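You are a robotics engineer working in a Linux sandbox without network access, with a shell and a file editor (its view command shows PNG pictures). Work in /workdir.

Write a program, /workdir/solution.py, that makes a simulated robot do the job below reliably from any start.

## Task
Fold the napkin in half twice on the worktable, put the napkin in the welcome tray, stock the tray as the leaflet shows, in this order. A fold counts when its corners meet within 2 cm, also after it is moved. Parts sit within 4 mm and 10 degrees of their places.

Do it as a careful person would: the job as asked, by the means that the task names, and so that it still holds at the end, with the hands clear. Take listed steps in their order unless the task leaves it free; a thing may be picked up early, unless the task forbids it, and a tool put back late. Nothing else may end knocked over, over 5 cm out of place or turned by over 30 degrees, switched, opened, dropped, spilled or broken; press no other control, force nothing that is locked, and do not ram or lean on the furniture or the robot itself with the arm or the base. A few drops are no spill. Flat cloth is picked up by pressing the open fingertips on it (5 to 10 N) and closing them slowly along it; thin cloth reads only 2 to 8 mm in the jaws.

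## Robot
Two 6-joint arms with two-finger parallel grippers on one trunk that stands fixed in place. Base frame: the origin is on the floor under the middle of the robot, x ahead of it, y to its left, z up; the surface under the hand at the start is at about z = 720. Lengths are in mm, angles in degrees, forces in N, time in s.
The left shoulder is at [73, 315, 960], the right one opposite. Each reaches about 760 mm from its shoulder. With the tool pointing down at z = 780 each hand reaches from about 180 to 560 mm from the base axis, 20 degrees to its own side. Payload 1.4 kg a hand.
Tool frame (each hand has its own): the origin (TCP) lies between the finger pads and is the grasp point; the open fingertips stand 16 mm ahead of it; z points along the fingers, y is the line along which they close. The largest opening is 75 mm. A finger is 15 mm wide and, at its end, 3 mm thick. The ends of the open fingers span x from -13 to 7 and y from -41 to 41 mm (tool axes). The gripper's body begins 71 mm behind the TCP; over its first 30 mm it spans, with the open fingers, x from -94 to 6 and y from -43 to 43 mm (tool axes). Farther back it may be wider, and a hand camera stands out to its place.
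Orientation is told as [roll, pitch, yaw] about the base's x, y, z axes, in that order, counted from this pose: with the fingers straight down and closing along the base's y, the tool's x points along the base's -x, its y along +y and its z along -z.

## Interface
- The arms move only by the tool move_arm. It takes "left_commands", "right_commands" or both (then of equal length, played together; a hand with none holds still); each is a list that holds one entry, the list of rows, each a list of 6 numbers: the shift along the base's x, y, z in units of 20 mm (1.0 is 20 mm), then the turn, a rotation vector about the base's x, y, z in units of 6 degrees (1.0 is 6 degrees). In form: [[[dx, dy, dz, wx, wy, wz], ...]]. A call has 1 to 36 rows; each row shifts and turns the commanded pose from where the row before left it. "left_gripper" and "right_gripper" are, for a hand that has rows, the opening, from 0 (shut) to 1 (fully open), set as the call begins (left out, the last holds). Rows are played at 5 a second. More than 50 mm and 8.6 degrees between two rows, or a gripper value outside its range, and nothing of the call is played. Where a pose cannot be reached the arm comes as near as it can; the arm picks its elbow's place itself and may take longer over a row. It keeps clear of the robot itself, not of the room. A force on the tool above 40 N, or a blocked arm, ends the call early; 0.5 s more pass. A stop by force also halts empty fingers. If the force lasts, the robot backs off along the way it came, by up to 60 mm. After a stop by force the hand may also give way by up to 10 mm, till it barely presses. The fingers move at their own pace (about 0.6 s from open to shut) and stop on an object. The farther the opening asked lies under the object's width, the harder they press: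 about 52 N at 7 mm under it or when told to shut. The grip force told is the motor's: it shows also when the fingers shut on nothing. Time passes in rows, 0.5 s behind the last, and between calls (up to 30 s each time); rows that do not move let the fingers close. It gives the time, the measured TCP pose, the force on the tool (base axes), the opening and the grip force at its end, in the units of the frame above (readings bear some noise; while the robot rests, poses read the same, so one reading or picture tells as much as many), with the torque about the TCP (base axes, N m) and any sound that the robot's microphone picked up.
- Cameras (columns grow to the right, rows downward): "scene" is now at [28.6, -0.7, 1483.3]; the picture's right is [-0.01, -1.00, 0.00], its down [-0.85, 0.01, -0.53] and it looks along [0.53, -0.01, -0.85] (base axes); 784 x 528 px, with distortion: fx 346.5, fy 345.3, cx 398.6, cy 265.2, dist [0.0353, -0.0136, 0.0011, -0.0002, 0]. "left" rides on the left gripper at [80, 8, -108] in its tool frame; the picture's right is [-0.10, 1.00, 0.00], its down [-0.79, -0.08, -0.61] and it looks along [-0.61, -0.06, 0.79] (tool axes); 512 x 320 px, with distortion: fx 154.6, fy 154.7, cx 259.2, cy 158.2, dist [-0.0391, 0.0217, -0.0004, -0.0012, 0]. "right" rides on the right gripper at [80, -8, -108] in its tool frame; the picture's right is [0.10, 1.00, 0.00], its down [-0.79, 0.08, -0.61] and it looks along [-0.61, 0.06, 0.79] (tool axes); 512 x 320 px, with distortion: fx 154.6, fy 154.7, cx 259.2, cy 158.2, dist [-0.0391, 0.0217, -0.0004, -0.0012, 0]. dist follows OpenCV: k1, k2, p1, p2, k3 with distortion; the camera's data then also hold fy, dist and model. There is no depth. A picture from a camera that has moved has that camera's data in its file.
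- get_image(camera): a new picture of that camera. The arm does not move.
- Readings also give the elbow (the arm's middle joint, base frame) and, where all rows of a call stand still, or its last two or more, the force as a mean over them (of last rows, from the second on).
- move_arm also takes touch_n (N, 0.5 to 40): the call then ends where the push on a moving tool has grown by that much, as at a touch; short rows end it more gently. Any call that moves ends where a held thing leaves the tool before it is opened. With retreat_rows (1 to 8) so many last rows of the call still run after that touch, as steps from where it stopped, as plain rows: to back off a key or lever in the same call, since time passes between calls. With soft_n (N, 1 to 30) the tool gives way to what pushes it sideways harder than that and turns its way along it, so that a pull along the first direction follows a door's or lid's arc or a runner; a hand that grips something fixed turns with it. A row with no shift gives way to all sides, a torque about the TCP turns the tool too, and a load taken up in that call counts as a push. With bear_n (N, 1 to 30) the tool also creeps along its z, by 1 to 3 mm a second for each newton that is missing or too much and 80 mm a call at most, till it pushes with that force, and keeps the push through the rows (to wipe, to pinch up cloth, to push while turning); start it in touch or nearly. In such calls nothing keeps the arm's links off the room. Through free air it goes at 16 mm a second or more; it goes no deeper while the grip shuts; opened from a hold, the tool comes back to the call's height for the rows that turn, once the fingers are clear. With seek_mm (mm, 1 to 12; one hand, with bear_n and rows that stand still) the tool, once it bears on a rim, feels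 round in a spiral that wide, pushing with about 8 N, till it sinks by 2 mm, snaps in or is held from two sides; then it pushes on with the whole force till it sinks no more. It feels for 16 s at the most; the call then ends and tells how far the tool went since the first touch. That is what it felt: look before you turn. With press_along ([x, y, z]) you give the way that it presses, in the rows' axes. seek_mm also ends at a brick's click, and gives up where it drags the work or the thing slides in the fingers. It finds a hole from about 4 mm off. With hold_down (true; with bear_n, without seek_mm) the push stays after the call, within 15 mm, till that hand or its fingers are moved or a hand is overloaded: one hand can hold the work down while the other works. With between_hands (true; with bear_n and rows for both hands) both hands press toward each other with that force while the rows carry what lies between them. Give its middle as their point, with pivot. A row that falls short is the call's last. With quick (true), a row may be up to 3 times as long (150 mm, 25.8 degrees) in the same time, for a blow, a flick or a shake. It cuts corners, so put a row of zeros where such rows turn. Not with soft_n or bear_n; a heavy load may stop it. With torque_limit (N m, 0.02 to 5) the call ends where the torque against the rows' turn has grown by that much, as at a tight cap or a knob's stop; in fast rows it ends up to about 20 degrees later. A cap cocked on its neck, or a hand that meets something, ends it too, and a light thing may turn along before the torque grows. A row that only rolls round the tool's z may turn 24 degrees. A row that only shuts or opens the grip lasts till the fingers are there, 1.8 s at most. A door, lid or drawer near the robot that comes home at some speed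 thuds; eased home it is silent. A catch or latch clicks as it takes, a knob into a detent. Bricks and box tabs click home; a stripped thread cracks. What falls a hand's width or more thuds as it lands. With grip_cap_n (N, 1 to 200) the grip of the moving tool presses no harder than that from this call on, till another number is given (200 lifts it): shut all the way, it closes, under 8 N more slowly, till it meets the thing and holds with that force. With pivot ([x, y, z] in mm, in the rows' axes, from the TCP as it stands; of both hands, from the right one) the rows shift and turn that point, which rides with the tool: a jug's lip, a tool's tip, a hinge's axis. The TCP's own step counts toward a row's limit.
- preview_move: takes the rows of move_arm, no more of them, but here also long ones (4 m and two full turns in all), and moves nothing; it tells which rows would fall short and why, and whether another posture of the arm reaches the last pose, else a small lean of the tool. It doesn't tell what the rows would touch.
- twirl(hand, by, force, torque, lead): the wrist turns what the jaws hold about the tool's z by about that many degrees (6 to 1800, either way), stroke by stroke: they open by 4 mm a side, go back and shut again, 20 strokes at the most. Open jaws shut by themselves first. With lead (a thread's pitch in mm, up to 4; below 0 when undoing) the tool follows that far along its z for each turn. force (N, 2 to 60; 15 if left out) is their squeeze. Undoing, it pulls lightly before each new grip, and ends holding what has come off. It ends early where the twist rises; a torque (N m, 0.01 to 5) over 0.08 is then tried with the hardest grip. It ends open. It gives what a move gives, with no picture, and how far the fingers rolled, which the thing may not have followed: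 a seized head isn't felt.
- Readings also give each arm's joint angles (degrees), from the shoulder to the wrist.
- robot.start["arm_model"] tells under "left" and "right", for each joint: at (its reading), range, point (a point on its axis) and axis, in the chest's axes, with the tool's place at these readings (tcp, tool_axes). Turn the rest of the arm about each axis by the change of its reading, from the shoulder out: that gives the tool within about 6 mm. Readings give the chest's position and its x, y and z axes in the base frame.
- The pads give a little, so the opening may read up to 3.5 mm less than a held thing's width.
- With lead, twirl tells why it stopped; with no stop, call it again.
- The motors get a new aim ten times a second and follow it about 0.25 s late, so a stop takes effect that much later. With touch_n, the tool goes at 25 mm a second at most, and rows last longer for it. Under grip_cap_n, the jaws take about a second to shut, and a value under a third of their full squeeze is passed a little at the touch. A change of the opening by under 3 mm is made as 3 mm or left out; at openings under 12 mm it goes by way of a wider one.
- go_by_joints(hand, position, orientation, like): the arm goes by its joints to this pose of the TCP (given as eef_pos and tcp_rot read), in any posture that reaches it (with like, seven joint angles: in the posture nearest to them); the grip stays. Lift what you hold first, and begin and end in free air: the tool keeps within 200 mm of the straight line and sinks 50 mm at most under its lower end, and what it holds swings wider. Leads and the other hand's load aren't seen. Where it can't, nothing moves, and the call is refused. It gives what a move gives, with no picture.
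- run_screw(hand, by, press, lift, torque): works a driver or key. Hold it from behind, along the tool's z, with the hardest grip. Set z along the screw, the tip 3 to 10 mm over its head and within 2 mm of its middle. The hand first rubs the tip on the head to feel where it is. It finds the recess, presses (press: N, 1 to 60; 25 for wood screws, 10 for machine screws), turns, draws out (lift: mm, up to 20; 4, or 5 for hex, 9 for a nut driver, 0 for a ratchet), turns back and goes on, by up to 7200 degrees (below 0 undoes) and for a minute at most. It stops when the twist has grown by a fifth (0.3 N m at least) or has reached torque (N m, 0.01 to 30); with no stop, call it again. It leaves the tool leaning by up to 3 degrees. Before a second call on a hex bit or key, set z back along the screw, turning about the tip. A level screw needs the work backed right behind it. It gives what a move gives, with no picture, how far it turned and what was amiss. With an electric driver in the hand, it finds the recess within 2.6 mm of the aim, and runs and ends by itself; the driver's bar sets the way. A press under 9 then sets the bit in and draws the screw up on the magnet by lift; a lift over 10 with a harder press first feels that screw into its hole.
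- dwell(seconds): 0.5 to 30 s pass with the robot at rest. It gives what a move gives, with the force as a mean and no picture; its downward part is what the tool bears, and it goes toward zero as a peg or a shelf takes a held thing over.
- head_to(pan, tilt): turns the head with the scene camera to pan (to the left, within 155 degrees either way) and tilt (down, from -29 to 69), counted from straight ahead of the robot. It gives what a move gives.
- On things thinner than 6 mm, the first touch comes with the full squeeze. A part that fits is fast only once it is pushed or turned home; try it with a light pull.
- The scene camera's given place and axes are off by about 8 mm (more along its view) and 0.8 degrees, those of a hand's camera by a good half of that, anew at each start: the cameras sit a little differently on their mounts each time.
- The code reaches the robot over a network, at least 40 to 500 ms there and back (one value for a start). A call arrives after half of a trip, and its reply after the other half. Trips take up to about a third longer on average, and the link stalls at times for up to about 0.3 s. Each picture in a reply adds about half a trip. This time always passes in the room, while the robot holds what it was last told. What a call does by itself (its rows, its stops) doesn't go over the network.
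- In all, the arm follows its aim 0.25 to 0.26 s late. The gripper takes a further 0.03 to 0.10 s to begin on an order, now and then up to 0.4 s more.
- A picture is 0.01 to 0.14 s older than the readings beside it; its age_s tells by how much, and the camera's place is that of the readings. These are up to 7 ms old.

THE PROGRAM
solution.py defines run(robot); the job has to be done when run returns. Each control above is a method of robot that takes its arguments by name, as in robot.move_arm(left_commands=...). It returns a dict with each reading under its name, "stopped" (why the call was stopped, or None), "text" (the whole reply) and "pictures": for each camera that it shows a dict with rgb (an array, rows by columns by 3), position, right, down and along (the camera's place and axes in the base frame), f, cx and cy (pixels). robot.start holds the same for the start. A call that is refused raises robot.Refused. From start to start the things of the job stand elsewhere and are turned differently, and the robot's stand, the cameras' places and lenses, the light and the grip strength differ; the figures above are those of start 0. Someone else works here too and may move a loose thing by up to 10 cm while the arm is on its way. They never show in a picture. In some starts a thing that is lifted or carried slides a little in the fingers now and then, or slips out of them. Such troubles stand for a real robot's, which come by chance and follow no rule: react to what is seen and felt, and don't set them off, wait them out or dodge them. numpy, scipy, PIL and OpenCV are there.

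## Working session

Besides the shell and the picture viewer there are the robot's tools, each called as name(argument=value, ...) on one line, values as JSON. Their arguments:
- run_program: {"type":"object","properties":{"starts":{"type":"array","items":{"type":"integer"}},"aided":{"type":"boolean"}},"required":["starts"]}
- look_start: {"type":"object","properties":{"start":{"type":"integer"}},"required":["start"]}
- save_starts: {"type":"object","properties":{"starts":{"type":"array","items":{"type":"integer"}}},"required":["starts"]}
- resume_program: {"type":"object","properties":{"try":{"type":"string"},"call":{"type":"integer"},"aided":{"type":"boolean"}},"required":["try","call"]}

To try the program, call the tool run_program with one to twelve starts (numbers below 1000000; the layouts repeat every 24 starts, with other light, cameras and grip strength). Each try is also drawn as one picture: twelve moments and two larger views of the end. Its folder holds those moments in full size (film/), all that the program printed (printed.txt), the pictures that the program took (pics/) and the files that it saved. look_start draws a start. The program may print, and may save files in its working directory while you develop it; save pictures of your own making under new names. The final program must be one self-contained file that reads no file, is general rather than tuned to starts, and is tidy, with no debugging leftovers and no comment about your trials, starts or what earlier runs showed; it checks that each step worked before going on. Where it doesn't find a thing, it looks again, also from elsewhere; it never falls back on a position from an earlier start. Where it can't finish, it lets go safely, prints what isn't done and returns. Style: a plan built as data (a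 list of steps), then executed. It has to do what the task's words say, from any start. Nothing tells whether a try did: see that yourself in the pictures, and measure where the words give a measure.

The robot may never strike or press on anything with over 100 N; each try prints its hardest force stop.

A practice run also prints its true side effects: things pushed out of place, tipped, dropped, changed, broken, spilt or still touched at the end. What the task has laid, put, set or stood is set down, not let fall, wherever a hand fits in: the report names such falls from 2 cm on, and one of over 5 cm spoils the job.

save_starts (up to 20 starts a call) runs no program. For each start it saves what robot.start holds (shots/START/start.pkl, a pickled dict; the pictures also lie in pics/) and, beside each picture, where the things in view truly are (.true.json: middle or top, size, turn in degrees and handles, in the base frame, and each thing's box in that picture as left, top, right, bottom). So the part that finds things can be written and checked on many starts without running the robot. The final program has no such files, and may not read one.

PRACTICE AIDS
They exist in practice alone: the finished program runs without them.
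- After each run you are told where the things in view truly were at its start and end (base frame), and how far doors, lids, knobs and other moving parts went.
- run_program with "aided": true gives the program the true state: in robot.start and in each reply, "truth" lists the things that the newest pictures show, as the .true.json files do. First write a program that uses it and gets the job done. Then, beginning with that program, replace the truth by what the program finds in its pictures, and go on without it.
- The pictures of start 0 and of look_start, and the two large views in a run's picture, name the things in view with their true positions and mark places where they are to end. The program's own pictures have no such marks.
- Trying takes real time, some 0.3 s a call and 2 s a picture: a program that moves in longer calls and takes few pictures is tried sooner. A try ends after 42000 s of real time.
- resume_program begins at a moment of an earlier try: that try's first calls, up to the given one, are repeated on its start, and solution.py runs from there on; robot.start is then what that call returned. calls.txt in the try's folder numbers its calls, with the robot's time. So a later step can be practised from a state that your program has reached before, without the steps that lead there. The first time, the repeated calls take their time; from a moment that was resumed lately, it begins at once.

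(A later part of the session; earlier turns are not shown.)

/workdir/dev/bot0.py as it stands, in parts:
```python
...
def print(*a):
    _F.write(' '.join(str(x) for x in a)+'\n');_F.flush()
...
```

run_program(starts=[1176,1177,1178,1183,1186,1190], aided=true)

```text
start 1176: the program ran to its end; ended at 1033 s after 393 calls; force stops 0; side effects: none; picture: runs/131_start1176/film.png
truly, at the start (base frame, mm): napkin middle [457.0, 40.0, 742.0], its own corners [[462.0, 38.0, 720.0], [503.0, -40.0, 725.0], [401.0, 6.0, 721.0], [464.0, 132.0, 721.0]], 20% lying open; worktable top [660.0, -5.0, 720.0], turned -90.0 degrees; welcome tray top [536.0, -276.0, 726.0], turned 166.0 degrees; welcome tray middle [521.0, -337.0, 734.0], turned 166.0 degrees; schnapps flask middle [333.0, 363.0, 790.0], turned -149.0 degrees; cranberry jam jar middle [661.0, 262.0, 740.0], turned -86.0 degrees; apricot jam jar middle [267.0, 301.0, 740.0], turned 87.0 degrees; little honey jar middle [602.0, 360.0, 753.0], turned -122.0 degrees; pewter cup middle [539.0, 404.0, 751.0], turned 52.0 degrees; pewter cup middle [424.0, 365.0, 751.0], turned -92.0 degrees; souvenir cow bell middle [422.0, 285.0, 757.0], turned -92.0 degrees; wooden heart middle [410.0, 481.0, 730.0], turned 179.0 degrees; pantry board middle [463.0, 324.0, 724.0], turned -92.0 degrees
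truly, at the end (base frame, mm): napkin middle [514.0, 59.0, 724.0], its own corners [[452.0, 219.0, 721.0], [436.0, -72.0, 721.0], [464.0, -86.0, 723.0], [500.0, 58.0, 721.0]], 48% lying open; worktable top [660.0, -5.0, 720.0], turned -90.0 degrees; welcome tray top [536.0, -276.0, 726.0], turned 166.0 degrees; welcome tray middle [521.0, -337.0, 734.0], turned 166.0 degrees; schnapps flask middle [333.0, 363.0, 790.0], turned -149.0 degrees; cranberry jam jar middle [661.0, 262.0, 740.0], turned -86.0 degrees; apricot jam jar middle [267.0, 301.0, 740.0], turned 87.0 degrees; little honey jar middle [602.0, 360.0, 753.0], turned -122.0 degrees; pewter cup middle [424.0, 365.0, 751.0], turned -92.0 degrees; souvenir cow bell middle [422.0, 285.0, 757.0], turned -92.0 degrees; pantry board middle [463.0, 324.0, 724.0], turned -92.0 degrees; welcome tray leaflet middle [821.0, -29.0, 853.0], turned -92.0 degrees

start 1177: the program ran to its end; ended at 1158 s after 442 calls; force stops 0; side effects: none; picture: runs/131_start1177/film.png
truly, at the start (base frame, mm): napkin middle [457.0, -60.0, 742.0], its own corners [[462.0, -62.0, 720.0], [503.0, -140.0, 725.0], [401.0, -94.0, 721.0], [464.0, 32.0, 721.0]], 20% lying open; worktable top [660.0, -105.0, 720.0], turned -90.0 degrees; welcome tray top [431.0, -384.0, 726.0], turned -90.0 degrees; welcome tray middle [494.0, -384.0, 734.0], turned -90.0 degrees; schnapps flask middle [609.0, 392.0, 740.0], turned 180.0 degrees; cranberry jam jar middle [654.0, 196.0, 740.0], turned 95.0 degrees; apricot jam jar middle [322.0, 159.0, 753.0], turned 1.0 degrees; little honey jar middle [534.0, 312.0, 753.0], turned -153.0 degrees; pewter cup middle [360.0, 285.0, 751.0], turned 122.0 degrees; pewter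 cup middle [420.0, 270.0, 751.0], turned -90.0 degrees; souvenir cow bell middle [420.0, 190.0, 757.0], turned -90.0 degrees; wooden heart middle [369.0, 155.0, 759.0], turned 92.0 degrees; pantry board middle [460.0, 230.0, 724.0], turned -90.0 degrees
truly, at the end (base frame, mm): napkin middle [403.0, -45.0, 722.0], its own corners [[555.0, -183.0, 723.0], [517.0, 106.0, 721.0], [256.0, 94.0, 724.0], [265.0, -198.0, 721.0]], 93% lying open; worktable top [660.0, -105.0, 720.0], turned -90.0 degrees; welcome tray top [400.0, -378.0, 726.0], turned -89.0 degrees; welcome tray middle [463.0, -377.0, 734.0], turned -89.0 degrees; schnapps flask middle [609.0, 392.0, 740.0], turned 180.0 degrees; cranberry jam jar middle [654.0, 196.0, 740.0], turned 95.0 degrees; apricot jam jar middle [322.0, 159.0, 753.0], turned 1.0 degrees; little honey jar middle [534.0, 312.0, 753.0], turned -153.0 degrees; pewter cup middle [360.0, 285.0, 751.0], turned 122.0 degrees; pewter cup middle [420.0, 270.0, 751.0], turned -90.0 degrees; souvenir cow bell middle [420.0, 190.0, 757.0], turned -90.0 degrees; wooden heart middle [369.0, 155.0, 759.0], turned 92.0 degrees; pantry board middle [460.0, 230.0, 724.0], turned -90.0 degrees; welcome tray leaflet middle [822.0, -39.0, 853.0], turned -95.0 degrees

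start 1178: the program ran to its end; ended at 1179 s after 487 calls; force stops 0; side effects: none; picture: runs/131_start1178/film.png
truly, at the start (base frame, mm): napkin middle [507.0, 90.0, 742.0], its own corners [[512.0, 88.0, 720.0], [553.0, 10.0, 725.0], [451.0, 56.0, 721.0], [514.0, 182.0, 721.0]], 20% lying open; worktable top [710.0, 45.0, 720.0], turned -90.0 degrees; welcome tray top [589.0, -256.0, 726.0], turned 158.0 degrees; welcome tray middle [565.0, -314.0, 734.0], turned 158.0 degrees; schnapps flask middle [622.0, 447.0, 790.0], turned -78.0 degrees; cranberry jam jar middle [638.0, 369.0, 753.0], turned -78.0 degrees; apricot jam jar middle [387.0, 305.0, 753.0], turned -1.0 degrees; little honey jar middle [565.0, 354.0, 753.0], turned -78.0 degrees; pewter cup middle [501.0, 464.0, 751.0], turned 85.0 degrees; pewter cup middle [429.0, 436.0, 751.0], turned -13.0 degrees; souvenir cow bell middle [446.0, 292.0, 757.0], turned 97.0 degrees; wooden heart middle [394.0, 359.0, 759.0], turned -172.0 degrees; pantry board middle [522.0, 386.0, 724.0], turned -78.0 degrees
truly, at the end (base frame, mm): napkin middle [464.0, 18.0, 725.0], its own corners [[415.0, 106.0, 723.0], [405.0, 91.0, 736.0], [417.0, 68.0, 734.0], [393.0, 83.0, 734.0]], 27% lying open; welcome tray top [589.0, -256.0, 726.0], turned 158.0 degrees; welcome tray middle [565.0, -314.0, 734.0], turned 158.0 degrees; schnapps flask middle [622.0, 447.0, 790.0], turned -78.0 degrees; cranberry jam jar middle [638.0, 369.0, 753.0], turned -78.0 degrees; apricot jam jar middle [387.0, 305.0, 753.0], turned -1.0 degrees; little honey jar middle [565.0, 354.0, 753.0], turned -78.0 degrees; pewter cup middle [501.0, 464.0, 751.0], turned 85.0 degrees; pewter cup middle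 [429.0, 436.0, 751.0], turned -13.0 degrees; souvenir cow bell middle [446.0, 292.0, 757.0], turned 97.0 degrees; pantry board middle [522.0, 386.0, 724.0], turned -78.0 degrees; welcome tray leaflet middle [830.0, 137.0, 853.0], turned -84.0 degrees

start 1183: the program ran to its end; ended at 1160 s after 497 calls; force stops 0; side effects: none; picture: runs/131_start1183/film.png
truly, at the start (base frame, mm): napkin middle [507.0, -110.0, 742.0], its own corners [[512.0, -112.0, 720.0], [553.0, -190.0, 725.0], [451.0, -144.0, 721.0], [514.0, -18.0, 721.0]], 20% lying open; worktable top [710.0, -155.0, 720.0], turned -90.0 degrees; welcome tray top [506.0, -583.0, 726.0], turned -81.0 degrees; welcome tray middle [568.0, -573.0, 734.0], turned -81.0 degrees; schnapps flask middle [639.0, 242.0, 790.0], turned -35.0 degrees; cranberry jam jar middle [654.0, 165.0, 753.0], turned 92.0 degrees; apricot jam jar middle [378.0, 53.0, 740.0], turned 176.0 degrees; little honey jar middle [547.0, 137.0, 753.0], turned -92.0 degrees; pewter cup middle [408.0, 206.0, 751.0], turned 5.0 degrees; pewter cup middle [549.0, 315.0, 736.0], turned 173.0 degrees; souvenir cow bell middle [472.0, 140.0, 757.0], turned -92.0 degrees; wooden heart middle [413.0, 261.0, 759.0], turned 108.0 degrees; pantry board middle [513.0, 178.0, 724.0], turned -92.0 degrees
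truly, at the end (base frame, mm): napkin middle [454.0, -469.0, 729.0], its own corners [[515.0, -393.0, 727.0], [529.0, -399.0, 731.0], [509.0, -393.0, 736.0], [507.0, -388.0, 731.0]], 28% lying open; worktable top [710.0, -155.0, 720.0], turned -90.0 degrees; welcome tray top [447.0, -475.0, 726.0], turned -82.0 degrees; welcome tray middle [509.0, -466.0, 734.0], turned -82.0 degrees; schnapps flask middle [639.0, 242.0, 790.0], turned -35.0 degrees; cranberry jam jar middle [654.0, 165.0, 753.0], turned 92.0 degrees; apricot jam jar middle [443.0, 350.0, 744.0], turned -29.0 degrees; little honey jar middle [547.0, 137.0, 753.0], turned -92.0 degrees; pewter cup middle [408.0, 206.0, 751.0], turned 5.0 degrees; pewter cup middle [549.0, 315.0, 736.0], turned 173.0 degrees; souvenir cow bell middle [472.0, 140.0, 757.0], turned -92.0 degrees; wooden heart middle [413.0, 261.0, 759.0], turned 108.0 degrees; welcome tray leaflet middle [836.0, -97.0, 853.0], turned -84.0 degrees

start 1186: the program ran to its end; ended at 1057 s after 416 calls; force stops 0; side effects: none; picture: runs/131_start1186/film.png
truly, at the start (base frame, mm): napkin middle [507.0, -10.0, 742.0], its own corners [[512.0, -12.0, 720.0], [553.0, -90.0, 725.0], [451.0, -44.0, 721.0], [514.0, 82.0, 721.0]], 20% lying open; worktable top [710.0, -55.0, 720.0], turned -90.0 degrees; welcome tray top [593.0, -430.0, 726.0], turned 83.0 degrees; welcome tray middle [530.0, -422.0, 734.0], turned 83.0 degrees; schnapps flask middle [624.0, 436.0, 740.0], turned 179.0 degrees; cranberry jam jar middle [652.0, 237.0, 753.0], turned -150.0 degrees; apricot jam jar middle [380.0, 210.0, 753.0], turned -137.0 degrees; little honey jar middle [545.0, 240.0, 753.0], turned -90.0 degrees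; pewter cup middle [712.0, 300.0, 736.0], turned -105.0 degrees; pewter cup middle [471.0, 343.0, 751.0], turned 57.0 degrees; souvenir cow bell middle [314.0, 311.0, 736.0], turned -90.0 degrees; wooden heart middle [353.0, 429.0, 730.0], turned -170.0 degrees; pantry board middle [510.0, 280.0, 724.0], turned -90.0 degrees
truly, at the end (base frame, mm): napkin middle [383.0, -8.0, 724.0], its own corners [[416.0, -119.0, 731.0], [458.0, -153.0, 727.0], [468.0, 140.0, 729.0], [441.0, 104.0, 721.0]], 49% lying open; worktable top [710.0, -55.0, 720.0], turned -90.0 degrees; welcome tray top [593.0, -430.0, 726.0], turned 83.0 degrees; welcome tray middle [530.0, -422.0, 734.0], turned 83.0 degrees; schnapps flask middle [624.0, 436.0, 740.0], turned 179.0 degrees; cranberry jam jar middle [652.0, 237.0, 753.0], turned -150.0 degrees; apricot jam jar middle [380.0, 210.0, 753.0], turned -137.0 degrees; little honey jar middle [545.0, 240.0, 753.0], turned -90.0 degrees; pewter cup middle [712.0, 300.0, 736.0], turned -105.0 degrees; pewter cup middle [471.0, 343.0, 751.0], turned 57.0 degrees; souvenir cow bell middle [314.0, 311.0, 736.0], turned -90.0 degrees; wooden heart middle [353.0, 429.0, 730.0], turned -170.0 degrees; pantry board middle [510.0, 280.0, 724.0], turned -90.0 degrees

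start 1190: the program ran to its end; ended at 914 s after 338 calls; force stops 0; side effects: none; picture: runs/131_start1190/film.png
truly, at the start (base frame, mm): napkin middle [407.0, 90.0, 742.0], its own corners [[412.0, 88.0, 720.0], [453.0, 10.0, 725.0], [351.0, 56.0, 721.0], [414.0, 182.0, 721.0]], 20% lying open; worktable top [610.0, 45.0, 720.0], turned -90.0 degrees; welcome tray top [616.0, -349.0, 726.0], turned 78.0 degrees; welcome tray middle [554.0, -336.0, 734.0], turned 78.0 degrees; schnapps flask middle [561.0, 532.0, 740.0], turned -4.0 degrees; cranberry jam jar middle [539.0, 293.0, 753.0], turned -7.0 degrees; apricot jam jar middle [273.0, 306.0, 753.0], turned 5.0 degrees; little honey jar middle [439.0, 336.0, 753.0], turned -92.0 degrees; pewter cup middle [518.0, 502.0, 736.0], turned 0.0 degrees; pewter cup middle [367.0, 419.0, 751.0], turned -92.0 degrees; souvenir cow bell middle [265.0, 375.0, 757.0], turned -2.0 degrees; wooden heart middle [297.0, 422.0, 759.0], turned -92.0 degrees; pantry board middle [405.0, 378.0, 724.0], turned -92.0 degrees
truly, at the end (base frame, mm): napkin middle [517.0, 29.0, 729.0], its own corners [[436.0, -81.0, 721.0], [505.0, 136.0, 721.0], [475.0, 80.0, 749.0], [448.0, -91.0, 725.0]], 33% lying open; worktable top [610.0, 45.0, 720.0], turned -90.0 degrees; welcome tray top [616.0, -349.0, 726.0], turned 78.0 degrees; welcome tray middle [554.0, -336.0, 734.0], turned 78.0 degrees; schnapps flask middle [561.0, 532.0, 740.0], turned -4.0 degrees; cranberry jam jar middle [539.0, 293.0, 753.0], turned -7.0 degrees; apricot jam jar middle [273.0, 306.0, 753.0], turned 5.0 degrees; pewter cup middle [518.0, 502.0, 736.0], turned 0.0 degrees; pewter cup middle [367.0, 419.0, 751.0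], turned -92.0 degrees; wooden heart middle [297.0, 422.0, 759.0], turned -92.0 degrees; welcome tray leaflet middle [758.0, 45.0, 853.0], turned -84.0 degrees; pantry board middle [405.0, 378.0, 724.0], turned -92.0 degrees
```

```bash
cd /workdir/dev; for d in ../runs/131_*; do echo "== ${d##*start}"; grep -E "\] (RES|LATE|TROUBLE)|CLOTH|PLAN" $d/log.txt | sed -E 's/^\[([0-9]+) [0-9]+s ([0-9]+)r\]/\1/; s/CLOTH area ([0-9.]+).*/a\1/; s/^[0-9]+ a/a/; s/^[0-9]+ PLAN ([0-9]).*\(.l.*\(.r.*/P\1b/; s/^[0-9]+ PLAN ([0-9]).*/P\1o/; s/RES //' | tr '\n' ';' | cut -c1-1100; echo; done; uptime; nproc
```

```text
== 1176
a0.20;P1b;34 TROUBLE the napkin is not in the fingers ['spread', 'lay', 'stretch', 'check_held'];a0.18;P1o;48 TROUBLE the napkin is not in the fingers ['spread', 'lay', 'pinch', 'check_held'];a0.17;P1b;a0.68;P1b;a0.82;P1b;a0.86;P1b;a0.88;P1b;a0.93;P1b;a0.97;P1b;a0.98;P1b;a0.98;188 spread 188;P1b;a0.50;210 strip True [3, 10];P2b;a0.49;223 swivel True [4, 9];P2b;a0.28;268 packet False 37 [144. 163. 164. 148.] [ 4.  4. 23.  5.];a0.27;P4b;a0.23;P1b;a0.31;P1b;333 TROUBLE the hands cannot hold the napkin there ['spread', 'lay', 'carry', 'holding'];a0.20;P1b;a0.46;P1b;a0.36;P1b;393 LATE 393;

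== 1177
a0.20;P1b;42 TROUBLE the napkin is not in the fingers ['spread', 'lay', 'pinch', 'check_held'];a0.19;P1b;a0.50;P1b;a0.46;P1b;a0.89;P1b;a0.94;P1b;a0.94;P1b;a0.95;P1b;a0.82;P1b;a0.86;P1b;a0.89;P1b;a0.92;P1b;a0.95;P1b;a0.99;P1b;a0.99;268 spread 268;P1b;a0.50;297 strip True [2, 5];P2b;a0.51;310 swivel True [3, 4];P2b;330 trouble the napkin is not where it was seen;a0.51;P2b;a0.92;P1b;a0.94;P1b;a0.96;P1b;a0.96;P1b;a0.89;P1b;a0.92;P1b;442 LATE 442;

== 1178
a0.20;P1b;a0.77;P1b;a0.88;P1b;a0.94;P1b;a0.98;87 spread 87;P1b;a0.50;122 strip True [7, 12];P2b;a0.50;136 swivel True [7, 12];P2b;a0.27;179 packet False 34 [143. 163. 150. 159.] [13.  6. 18.  6.];a0.27;P4b;a0.46;P2b;a0.54;P1b;a0.79;P1b;a0.88;P1b;a0.90;P1b;a0.92;P1b;a0.84;P1b;a0.86;P1b;a0.93;P1b;a0.87;P1b;a0.89;P1b;a0.95;P1b;a0.95;P1b;a0.97;420 spread 420;P1b;a0.49;444 strip True [7, 30];P2b;a0.50;457 swivel True [9, 31];P2b;a0.27;485 packet False 40 [148. 146. 169. 152.] [ 3.  3. 12.  7.];487 LATE 487;

== 1183
a0.20;a0.20;P1b;a0.80;P1b;a0.91;P1b;a0.97;P1b;a0.99;112 spread 112;P1b;a0.50;160 strip True [2, 12];P2b;a0.50;174 swivel True [3, 13];P2b;a0.26;207 packet True 18 [141. 152. 149. 152.] [5. 3. 5. 7.];a0.26;P4o;a0.27;229 tray False 11 [136. 167. 155. 149.] [ 5.  4. 12.  7.];a0.27;P4o;a0.32;P1b;a0.51;P1b;a0.94;P1b;a0.98;P1b;a0.96;P1b;a0.93;P1b;a0.87;P1b;a0.93;P1b;a0.97;379 spread 379;P1b;a0.51;407 strip True [6, 16];P2b;a0.51;421 swivel True [6, 17];P2b;a0.26;471 packet True 16 [142. 153. 151. 149.] [ 6.  7. 10.  9.];a0.26;P4o;a0.27;495 tray False 25 [136. 160. 172. 149.] [ 4.  3. 12. 14.];497 LATE 497;

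== 1186
a0.20;P1b;a0.74;P1b;a0.86;P1b;a0.89;P1b;a0.94;P1b;a0.94;P1b;a0.80;P1b;a0.70;P1b;a0.83;P1b;a0.83;P1b;a0.91;P1b;218 TROUBLE stopped in row 5 (left hand): the held thing left the tool; the commanded pose is now the measured one ['stretch', 'carry', 'move', 'follow'];a0.20;P1b;a0.24;P1b;a0.50;P1b;a0.77;P1b;a0.92;P1b;a0.97;P1b;a0.98;328 spread 328;P1b;a0.50;370 strip True [15, 19];P2b;a0.50;384 swivel False [16, 19];a0.50;P2b;397 TROUBLE the napkin is not in the fingers ['spread', 'lay', 'pinch', 'check_held'];a0.48;P2b;416 LATE 416;

== 1190
a0.20;P1b;29 TROUBLE the napkin is not in the fingers ['spread', 'lay', 'pinch', 'check_held'];a0.21;P1b;a0.51;P1b;a0.86;P1b;a0.97;P1b;a0.97;P1b;a0.98;112 spread 112;P1b;a0.51;140 strip True [3, 8];P2b;a0.50;155 swivel True [2, 6];P2b;a0.25;179 packet True 35 [143. 149. 148. 149.] [6. 2. 8. 2.];a0.25;P4b;a0.23;P1b;a0.26;P1b;a0.27;P1b;a0.26;P1b;a0.29;P1b;a0.30;P1o;a0.27;P1b;338 LATE 338;

 07:46:38 up 20:06,  0 users,  load average: 0.19, 0.18, 0.18
2
```

```bash
cd /workdir/dev; cat t202.py; cat vw.py | head -40; head -c 1500 ../runs/131_start1178/calls.txt
```

```text
from vw import *
ims=[]
for a in sys.argv[1:]:
    r,lo,hi=(a.split(':')+['0','99999'])[:3]; P=load(r); last=-9
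    S=[p for p in P if p.get('seen') and int(lo)<=p['n']<=int(hi)]
    for p,q in zip(S,S[1:]+[None]):
        if q and q['n']-p['n']<=1: continue
        c=p['cloth'].middle; H=185; res=1.6; im=top(p,c,H,res,label=f"{p['n']} {p['cloth'].area/NAPKIN**2:.2f}")
        for k in p.get('pinches',[]):
            u=(int((c[1]+H-k.point[1])/res),int((c[0]+H-k.point[0])/res)); cv2.circle(im,u,5,(0,200,0) if k.slide is None else (255,255,0),2)
        ims.append(im)
sheet(ims,8)
import sys,pickle,glob; sys.path.insert(0,'/workdir/dev')
from sol import *
def load(run):
    d=glob.glob(f'/workdir/runs/{run}')[0]; F=glob.glob(d+'/pics.pkl') or sorted(glob.glob(d+'/pics.part.*'))
    P=pickle.loads(b''.join(open(f,'rb').read() for f in F))
    import os
    calls=[int(l.split()[0]) for l in open(d+'/calls.txt') if 'get_image' in l]
    files=sorted((f for f in os.listdir(d+'/pics') if f.endswith('png') and not f.startswith('000')),key=lambda f:int(f.split('_')[0])); M=dict(zip(calls,files))
    if len(files)<len(calls): c=calls[-len(files):]; o=c[1]-int(P[0]['view'].file.split('_')[0]); M={k-o:f for k,f in zip(c,files)}
    for p in P:
        if p['view'].rgb is None:
            f=M[int(p['view'].file.split('_')[0])]; assert f.split('_')[1]==p['view'].file.split('_')[1]; p['view'].file=f
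            v=p['view']; del v.rgb; v.__class__=Lazy; v.dir=d
            if p.get('hand') is not None and p['hand'].ndim==1: p['hand']=np.unpackbits(p['hand']).reshape(320,512)>0
    return P
class Lazy(View):
    def rgb(s): return np.ascontiguousarray(cv2.imread(s.dir+'/pics/'+s.file)[...,::-1])
def tr(p,name):
    T=[t for t in p['truth'] or [] if t['name']==name and 'centre' in t]; return T[0] if T else None
def top(p,c,half=200,res=1.0,z=722,label='',mark=True):
    s=np.arange(half,-half,-res); x,y=np.meshgrid(c[0]+s,c[1]+s,indexing='ij'); v=p['view']
    P=np.stack([x,y,np.full(x.shape,z)],-1); uv=v.project(P)
    im=cv2.remap(v.rgb,uv[...,0].astype('f4'),uv[...,1].astype('f4'),cv2.INTER_CUBIC)
    t=tr(p,'napkin')
    if t and mark:
        for i,k in enumerate(t['own_corners']):
            k=v.p+(np.array(k)-v.p)*(z-v.p[2])/(k[2]-v.p[2]); q=(int((c[1]+half-k[1])/res),int((c[0]+half-k[0])/res))
            cv2.circle(im,q,3,(0,0,255),-1); cv2.putText(im,str(i),(q[0]+5,q[1]),0,.5,(0,0,255),1)
    cv2.putText(im,label,(3,14),0,.5,(0,90,0),2); return im
def sheet(ims,cols,out='/workdir/dev/a.png'):
    h=max(i.shape[0] for i in ims);w=max(i.shape[1] for i in ims); W=np.zeros((h*((len(ims)+cols-1)//cols),w*cols,3),np.uint8)
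    for k,i in enumerate(ims): W[k//cols*h:k//cols*h+i.shape[0],k%cols*w:k%cols*w+i.shape[1]]=i
    cv2.imwrite(out,W[...,::-1])
1 4.8 s move_arm
2 6.1 s head_to
3 6.3 s get_image
4 7.7 s get_image
5 19.9 s move_arm
6 20.1 s get_image
7 21.7 s get_image
8 25.8 s move_arm
9 25.9 s get_image
10 26.4 s get_image
11 29.0 s move_arm
12 29.2 s get_image
13 29.7 s get_image
14 31.3 s move_arm
15 36.4 s move_arm
16 36.6 s get_image
17 45.7 s move_arm
18 45.9 s get_image
19 46.3 s get_image
20 48.2 s move_arm
21 49.5 s move_arm
22 50.8 s move_arm
23 52.1 s move_arm
24 54.0 s move_arm
25 57.4 s move_arm
26 59.1 s move_arm
27 63.2 s move_arm
28 64.7 s move_arm
29 66.2 s move_arm
30 67.7 s move_arm
31 69.0 s move_arm
32 72.1 s move_arm
33 76.8 s move_arm
34 81.4 s move_arm
35 82.9 s move_arm
36 84.8 s move_arm
37 86.5 s move_arm
38 94.0 s move_arm
39 94.2 s get_image
40 102.9 s move_arm
41 103.1 s get_image
42 103.6 s get_image
43 105.5 s move_arm
44 106.8 s move_arm
45 108.1 s move_arm
46 109.3 s move_arm
47 111.2 s move_arm
48 119.1 s move_arm
49 120.8 s move_arm
50 125.1 s move_arm
51 126.6 s move_arm
52 129.3 s move_arm
53 136.6 s move_arm
54 138.1 s move_arm
55 139.7 s move_arm
56 141.0 s move_arm
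57 146.9 s move_arm
58 147.1 s get_image
59 154.8 s move_arm
60 154.9 s get_image
61 155.5 s get_image
62 157.6 s move_arm
63 158.9 s move_arm
64 160.2 s move_arm
65 161.4 s move_arm
66 163.3 s move_arm
67 165.4 s move_arm
68 168.1 s move_arm
69 170.6 s move_arm
70 172.4 s move_arm
71 173.9 s move_arm
72 179.7 s move_arm
73 179.8 s get_image
74 187.7 s move_arm
75 187.8 s get_image
76 188.3 s get_image
77 190.2 s mo
```

```bash
cd /workdir/dev; python t202.py 131_start1176:265:400 131_start1190:175:340 131_start1178:175:425; cat > t214.py <<'E'
import re,sys,glob,numpy as np
for d in sorted(glob.glob(f'/workdir/runs/{sys.argv[1]}_*')):
    calls=[(int(l.split()[0]),float(l.split()[1]),l.split()[3]) for l in open(d+'/calls.txt') if l[0].isdigit()]
    S=sorted({(int(a),float(b),float(c)) for a,b,c in re.findall(r'^\[(\d+) (\d+)s (\d+)r\]',open(d+'/log.txt').read(),re.M)})
    A=[];y=[]
    S=S[::4]
    for (n0,t0,r0),(n1,t1,r1) in zip(S,S[1:]):
        c=[x for x in calls if n0<x[0]<=n1]; A.append([t1-t0,sum(x[2]=='get_image' for x in c),sum(x[2]!='get_image' for x in c)]); y.append(r1-r0)
    A=np.array(A);y=np.array(y); k=np.linalg.lstsq(A,y,rcond=None)[0]; print(d[-4:],k.round(2),A.sum(0),y.sum(),np.std(y-A@k).round(1))
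E
python t214.py 131; python t214.py 114 | head -5
```

```text
1176 [ 2.26 -9.02  3.31] [987.  76. 299.] 2533.0 35.6
1177 [ 2.7  -6.74  0.17] [1124.   88.  339.] 2506.0 21.7
1178 [ 1.73 -9.52  4.49] [1140.  100.  372.] 2786.0 30.4
1183 [ 2.   -9.93  3.95] [1142.  103.  384.] 2832.0 32.2
1186 [  2.45 -11.13   2.52] [1029.   76.  329.] 2543.0 26.2
1190 [  3.85 -21.49   2.13] [863.  66. 253.] 2435.0 37.7
1009 [ 3.27 -9.23  0.57] [4295.  403. 1450.] 11415.0 31.4
1011 [  3.87 -13.84  -0.27] [4272.  357. 1299.] 11527.0 32.9
1012 [ 2.01 -5.3   1.6 ] [2850.  243.  900.] 5441.0 26.3
1013 [ 1.18 -1.16  1.45] [1626.  164.  561.] 2412.0 14.0
1014 [  3.18 -12.87   1.6 ] [4387.  384. 1465.] 11450.0 31.4
```

View /workdir/dev/a.png

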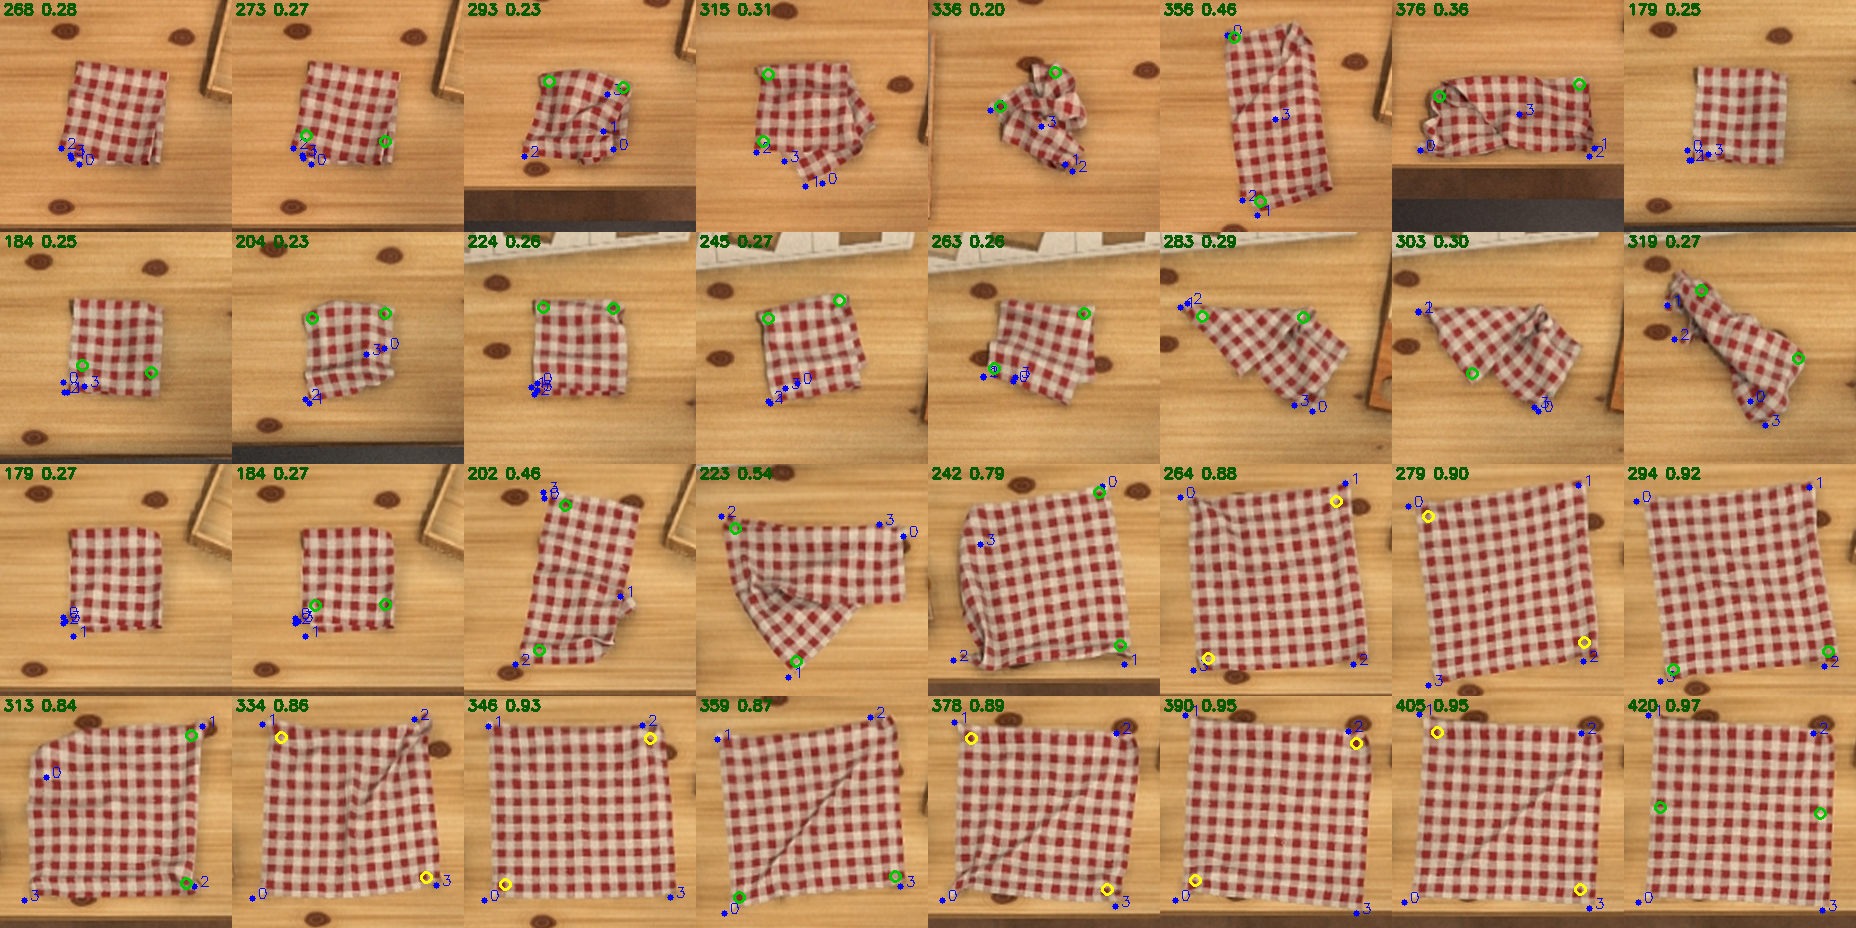

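```bash
cd /workdir/dev; sed -n '/^\[137 /,/^\[240 /p' ../runs/131_start1178/log.txt | cut -c1-48 | awk '{k=$1; if(k!=p)print; p=k}' | head -40; sed -n '137,240p' ../runs/131_start1178/calls.txt | awk '{printf "%s:%s%s ", $1,$2,substr($4,1,1)}'
```

```text
137:322.2m 138:326.4m 139:326.6g 140:327.0g 141:329.0m 142:330.2m 143:330.4g 144:331.8m 145:331.9g 146:333.3m 147:334.6m 148:336.5m 149:336.6g 150:336.9g 151:338.4m 152:339.5m 153:340.8m 154:342.1m 155:343.4m 156:345.2m 157:345.4g 158:346.9m 159:348.0m 160:349.3m 161:350.6m 162:351.9m 163:353.5m 164:353.7g 165:355.2m 166:356.3m 167:358.2m 168:358.4g 169:366.9m 170:369.0m 171:371.7m 172:373.0m 173:375.7m 174:382.0m 175:383.4m 176:385.2m 177:386.5m 178:394.0m 179:394.2g 180:401.2m 181:401.4g 182:403.0m 183:408.5m 184:408.6g 185:414.6m 186:418.9m 187:419.1g 188:419.5g 189:421.4m 190:422.7m 191:424.0m 192:426.1m 193:433.5m 194:435.0m 195:439.0m 196:441.7m 197:448.6m 198:451.4m 199:453.0m 200:454.5m 201:462.2m 202:462.4g 203:470.9m 204:471.0g 205:471.4g 206:473.2m 207:474.5m 208:475.8m 209:477.1m 210:479.1m 211:486.6m 212:488.9m 213:494.0m 214:495.7m 215:497.2m 216:499.9m 217:504.6m 218:509.1m 219:510.5m 220:512.2m 221:513.7m 222:521.1m 223:521.3g 224:529.8m 225:535.5m 226:535.6g 227:536.1g 228:538.2m 229:539.5m 230:541.4m 231:549.3m 232:550.9m 233:556.2m 234:557.6m 235:559.2m 236:561.5m 237:568.8m 238:570.3m 239:572.0m 240:573.3m 
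```

```bash
cd /workdir/dev; python - <<'E'
import re
L=open('/workdir/runs/131_start1178/log.txt').read().split('\n'); last=None
for l in L:
    m=re.match(r'\[(\d+) (\d+)s (\d+)r\] *(.{0,22})',l)
    if m and 122<=int(m[1])<=300:
        n,t,r=map(int,m.groups()[:3])
        if last and n!=last[0]: print(f'{n} +{n-last[0]}c +{t-last[1]}s +{r-last[2]}r {m[4]}',end=' | ')
        last=n,t,r
E
echo; sed -n '/^class Body/,$p' src/c_arms.py
```

```text
124 +2c +10s +8r look left fit 0.90 inn | 125 +1c +0s +1r look right fit 0.90 in | 132 +7c +16s +63r grip left 19.8 0.1N ni | 136 +4c +10s +18r OBSERVE cpu 1.1 tray [ | 139 +3c +10s +10r look left fit 0.70 inn | 140 +1c +0s +1r look right fit 0.83 in | 143 +3c +4s +4r MISS hover left op 72  | 145 +2c +2s +2r MISS hover right op 44 | 150 +5c +4s +15r MISS press left op 72  | 157 +7c +9s +52r MISS press right op 44 | 164 +7c +9s +47r MISS press right op 44 | 168 +4c +4s +22r MISS press right op 44 | 169 +1c +9s +65r grip left 7.0 9.8N nib | 170 +1c +2s +13r lifted l open 2.8 r op | 175 +5c +14s +84r grip left 29.8 0.1N ni | 179 +4c +11s +18r OBSERVE cpu 1.1 tray [ | 181 +2c +7s +7r SAVED spread_181 after | 184 +3c +7s +9r OBSERVE cpu 1.2 tray [ | 187 +3c +11s +10r look left fit 0.80 inn | 188 +1c +0s +1r look right fit 0.82 in | 193 +5c +15s +67r grip left 2.0 35.3N ni | 198 +5c +17s +93r grip left 29.8 0.0N ni | 202 +4c +11s +16r OBSERVE cpu 1.0 tray [ | 204 +2c +9s +9r look left fit 0.77 inn | 205 +1c +0s +1r look right fit 0.90 in | 211 +6c +16s +47r grip left 1.8 49.6N ni | 219 +8c +23s +98r grip left 29.8 0.0N ni | 223 +4c +11s +16r OBSERVE cpu 1.2 tray [ | 226 +3c +15s +14r look left fit 0.89 inn | 227 +1c +0s +1r look right fit 0.86 in | 231 +4c +13s +47r grip left 3.0 14.3N ni | 238 +7c +21s +80r grip left 29.8 0.1N ni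 | 242 +4c +10s +13r OBSERVE cpu 1.1 tray [ | 245 +3c +15s +14r look left fit 0.91 inn | 246 +1c +0s +1r look right fit 0.88 in | 252 +6c +12s +32r grip left 2.0 56.2N ni | 259 +7c +22s +99r grip left 29.8 0.0N ni | 264 +5c +12s +16r OBSERVE cpu 1.1 tray [ | 266 +2c +8s +9r look left fit 0.85 inn | 267 +1c +0s +1r look right fit 0.93 in | 279 +12c +25s +51r OBSERVE cpu 1.1 tray [ | 281 +2c +8s +9r look left fit 0.89 inn | 282 +1c +0s +1r look right fit 0.92 in | 294 +12c +25s +69r OBSERVE cpu 1.1 tray [ | 296 +2c +8s +8r look left fit 0.88 inn | 297 +1c +0s +1r look right fit 0.94 in | 
class Body:
    """The robot: moves in true poses, and pictures with their true cameras."""

    def __init__(self, robot):
        self.robot = robot
        self.left, self.right = Arm('left', robot.start), Arm('right', robot.start)
        self.arms = (self.left, self.right)

    def call(self, control, **arguments):
        try:
            reply = getattr(self.robot, control)(**arguments)
        except self.robot.Refused as refusal:
            raise Trouble(f'{control} was refused: {refusal}')
        if 'left_eef_pos' in reply:
            for arm in self.arms:
                arm.update(reply)
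        return reply

    def picture(self, camera):
        return View(self.call('get_image', camera=camera)['pictures'][camera])

    def play(self, tracks, pace=35.0, rest=1, grips=None, push=None, bear=None, pressing=False, loaded=False, **options):
        """Plays joint tracks together, at about `pace` mm a row. Returns why they ended early, if they did.

        The forces in `push` are built up in the rows of `rest`. With `pressing` a push that the hands already exert is kept.
        `loaded` hands may be held back by what they touch.
        """
        efforts = {arm: arm.effort(track, pace) for arm, track in tracks.items()}
        n = int(np.ceil(1.2 * max(e[-1] for e in efforts.values())))
        t = np.linspace(0, 1, n + 1)
        t = np.r_[t - 0.1 * np.sin(2 * np.pi * t) * min(1, 6 / n), np.ones(rest)]
        paths = {arm: resampled(track, efforts[arm], t * efforts[arm][-1]) for arm, track in tracks.items()}
        commands = {arm: arm.commands(path, pressing, bear) for arm, path in paths.items()}
        if push is not None:
            for arm, c in commands.items():
                c[-rest:] += np.linspace(0, 1, rest + 1)[1:, None] * arm.strain(tracks[arm][-1], push[arm])
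        while True:
            rows = {arm: rows_between([arm.chain.pose(q) for q in c]) for arm, c in commands.items()}
            too_long = np.flatnonzero(np.any([(np.linalg.norm(r[:, :3], axis=1) > 2.4) | (np.linalg.norm(r[:, 3:], axis=1) > 1.4)
                                              for r in rows.values()], axis=0))
            if not len(too_long):
                break
            commands = {arm: np.insert(c, too_long + 1, (c[too_long] + c[too_long + 1]) / 2, axis=0) for arm, c in commands.items()}
        count = len(next(iter(rows.values())))
        for part in np.array_split(np.arange(count), (count + 35) // 36):
            arguments = {arm.name + '_commands': [r[part].tolist()] for arm, r in rows.items()}
            arguments.update({arm.name + '_gripper': float(np.clip(g / FULL_OPENING, 0, 1)) for arm, g in (grips or {}).items() if arm in tracks})
            reply = self.call('move_arm', **arguments, **options)
            if reply['stopped'] or 'out of reach' in reply['text']:
                for arm in tracks:
                    arm.lag = np.zeros(6)
                return reply['stopped'] or SHORT
        for arm in tracks:
            arm.lag = commands[arm][-1] - arm.q
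            if not pressing and not loaded and bear is None:
                steps = np.diff(paths[arm][max(n - 4, 0):n + 1], axis=0)
                last = steps.sum(0)
                sure = (np.abs(last) > np.radians(1.0)) & (np.abs(steps).sum(0) < 1.01 * np.abs(last))
                give = np.radians(0.3)
                middle, half = np.where(sure, np.sign(last) * SLACK, 0), np.where(sure, give, SLACK + give)
                arm.lag = np.clip(arm.lag, middle - half, middle + half)
        return None

    def follow(self, tracks, **options):
        """Plays joint tracks that have to run to about their end."""
        for _ in range(3):
            why = self.play(tracks, **options)
            if why != SHORT:
                break
            if all(norm(arm.chain.pose(track[-1])[0] - arm.read[0]) < 25 for arm, track in tracks.items()):
                return
            passed = {arm: min(np.abs(track - arm.q).max(1).argmin() + 1, len(track) - 1) for arm, track in tracks.items()}
            tracks = {arm: arm.along_joints(*track[passed[arm]:]) for arm, track in tracks.items()}
        if why:
            raise Trouble(why)

    def move(self, ways, **options):
        """Straight moves through poses, for one arm or both."""
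        self.follow({arm: arm.along_line(*poses) for arm, poses in ways.items()}, **options)

    def settle(self, goals, within=1.0, rounds=4, upright=0.5, degrees=1.5):
        """Small moves until the hands are at their goals. `upright` weighs errors in height."""
        stiffness = np.r_[1, 1, upright, [np.degrees(within / degrees)] * 3]
        for _ in range(rounds):
            errors = {arm: np.r_[goal[0] - arm.pose[0], turn_of(goal[1] @ arm.pose[1].T)] * stiffness
                      for arm, goal in goals.items()}
            commands = {arm: arm.fine_command(goals[arm], stiffness) for arm, e in errors.items()
                        if max(norm(e[:3]), norm(e[3:])) > within}
            arguments = {}
            for arm, command in commands.items():
                path = np.linspace(arm.q + arm.lag, command, 3)
                if np.abs(path[-1] - path[0]).max() > 1e-4:
                    rows = rows_between([arm.chain.pose(q) for q in path[[0, 1, 2, 2]]])
                    arguments[arm.name + '_commands'] = [rows.tolist()]
            if not arguments:
                return
            stopped = self.call('move_arm', **arguments)['stopped']
            for arm, command in commands.items():
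                arm.lag = np.zeros(6) if stopped else np.clip(command - arm.q, -2 * SLACK, 2 * SLACK)

    def grip(self, openings, rows=2, **options):
        arguments = {}
        for arm, opening in openings.items():
            arguments[arm.name + '_commands'] = [[[0.0] * 6] * rows]
            arguments[arm.name + '_gripper'] = float(np.clip(opening / FULL_OPENING, 0, 1))
        reply = self.call('move_arm', **arguments, **options)
        for arm in openings if reply['stopped'] else ():
            arm.lag = np.zeros(6)
        return reply

    def bear_down(self, arm, force, rows, **options):
        """Lets a hand sink till it pushes with a force."""
        reply = self.call('move_arm', **{arm.name + '_commands': [[[0.0] * 6] * rows]}, bear_n=force, press_along=[0, 0, -1], **options)
        arm.lag = np.zeros(6)
        return reply

    def look(self, arm, table, covered):
        """A hand's picture with its true camera. Its match with the map teaches the arm where it is."""
        given = self.picture(arm.name)
        R = given.R @ arm.camera.R.T
        read = given.p - R @ arm.camera.p, R
        if arm.opening > FULL_OPENING - 0.5 and len(arm.backdrops) < 16:
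            arm.fit_mount(given.rgb)
        guess = arm.view_from(arm.to_true(read), given)
        settled = len(arm.fixes) > 2
        view, fit, spread = table.locate(guess, covered, not arm.fixes)
        if arm.fixes and fit < 0.6:
            view, fit, spread = max((view, fit, spread), table.locate(guess, covered, True), key=lambda match: match[1])
        close = norm(view.p - guess.p) < (25 if fit > 0.7 else 11) and angle_between(view.R, guess.R) < 3
        self.last_fit = fit, view, guess, spread
        if fit > 0.62 and (close or not settled or fit > 0.8):
            arm.fixes.append((read, view, spread * (0.3 / (1.1 - fit)) ** -2))
            arm.weights = None
        return arm.view_from(arm.to_true(read), given)
```

```bash
cd /workdir/dev; grep -E "CLOTH|grip (left|right)" ../runs/131_start1190/log.txt | awk -F'[[ ]' '$2>=168 && $2<=265' | cut -c1-150 | sed 's/nib.*//' ; grep -E "grip (left|right)" ../runs/131_start1176/log.txt | awk -F'[[ ]' '$2>=270 && $2<=293' | cut -c1-50; grep -l "DID first" ../runs/1*/log.txt | wc -l;  grep -h -A12 "DID first" ../runs/1*/log.txt | grep DID | sed -E 's/^\[[^]]*\] DID//; s/ xy.*//' | tr '\n' ';' | cut -c1-1500
```

```text
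[169 423s 866r]   grip left 3.8 12.3N 
[175 439s 961r]   grip left 30.6 0.0N 
[179 450s 979r] CLOTH area 0.25 sides [143. 149. 148. 149.] blunt [6. 2. 8. 2.] gaps [17, 33, 4, 35, 15, 30] xy 35 z [1, 2, 1, 1]
[184 466s 996r] CLOTH area 0.25 sides [144. 149. 149. 150.] blunt [6. 3. 8. 3.] gaps [17, 33, 4, 35, 15, 30] xy 35 z [1, 2, 1, 1]
[194 493s 1107r]   grip left 6.8 44.4N 
[200 511s 1208r]   grip left 30.6 0.0N 
[204 522s 1227r] CLOTH area 0.23 sides [161. 139. 125. 141.] blunt [13. 10.  3.  7.] gaps [149, 121, 10, 31, 151, 120] xy 151 z [1, 2, 1, 0]
[214 548s 1289r]   grip left 1.9 51.7N 
[220 568s 1398r]   grip left 29.6 0.0N 
[224 579s 1415r] CLOTH area 0.26 sides [150. 138. 153. 153.] blunt [ 9.  6.  3. 10.] gaps [18, 15, 11, 11, 24, 13] xy 22 z [1, 11, 10, 1]
[234 603s 1479r]   grip left 2.3 51.9N 
[241 626s 1631r]   grip left 30.0 0.1N 
[245 637s 1646r] CLOTH area 0.27 sides [158. 145. 146. 156.] blunt [12.  9.  1.  4.] gaps [54, 34, 5, 21, 54, 34] xy 54 z [2, 1, 1, 1]
[253 663s 1724r]   grip left 3.4 52.1N 
[259 685s 1871r]   grip left 30.2 0.1N 
[263 696s 1887r] CLOTH area 0.26 sides [151. 151. 130. 163.] blunt [19.  6.  1.  8.] gaps [48, 51, 2, 8, 48, 52] xy 52 z [0, 1, 1, 1]
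[283 705s 1690r]   grip left 1.8 52.1N nib [396.8 
[289 725s 1792r]   grip left 29.8 0.0N nib [320.6 
9
 first False gaps [55, 7, 97, 40, 45, 92]; fold_again False gaps [74, 20, 68, 8, 16, 82]; first False gaps [19, 29, 24, 13, 42, 7]; first False gaps [65, 55, 15, 4, 51, 69]; fold_again True gaps [11, 10, 11, 7, 10, 17]; first False gaps [14, 25, 53, 78, 60, 74]; fold_again False gaps [20, 23, 113, 106, 101, 121]; first False gaps [63, 33, 35, 15, 28, 67]; fold_again False gaps [40, 36, 15, 15, 32, 45]; first False gaps [3, 5, 9, 2, 7, 5]; first False gaps [15, 11, 11, 10, 20, 12]; first False gaps [48, 16, 26, 43, 43, 11]; first False gaps [43, 54, 15, 8, 51, 45]; first False gaps [18, 34, 28, 43, 13, 61]; fold_again False gaps [12, 38, 26, 49, 14, 59]; first False gaps [23, 24, 12, 10, 18, 31]; fold_again False gaps [31, 25, 44, 47, 71, 23]; first False gaps [18, 9, 17, 9, 5, 25]; fold_again False gaps [8, 25, 21, 7, 23, 7];
```

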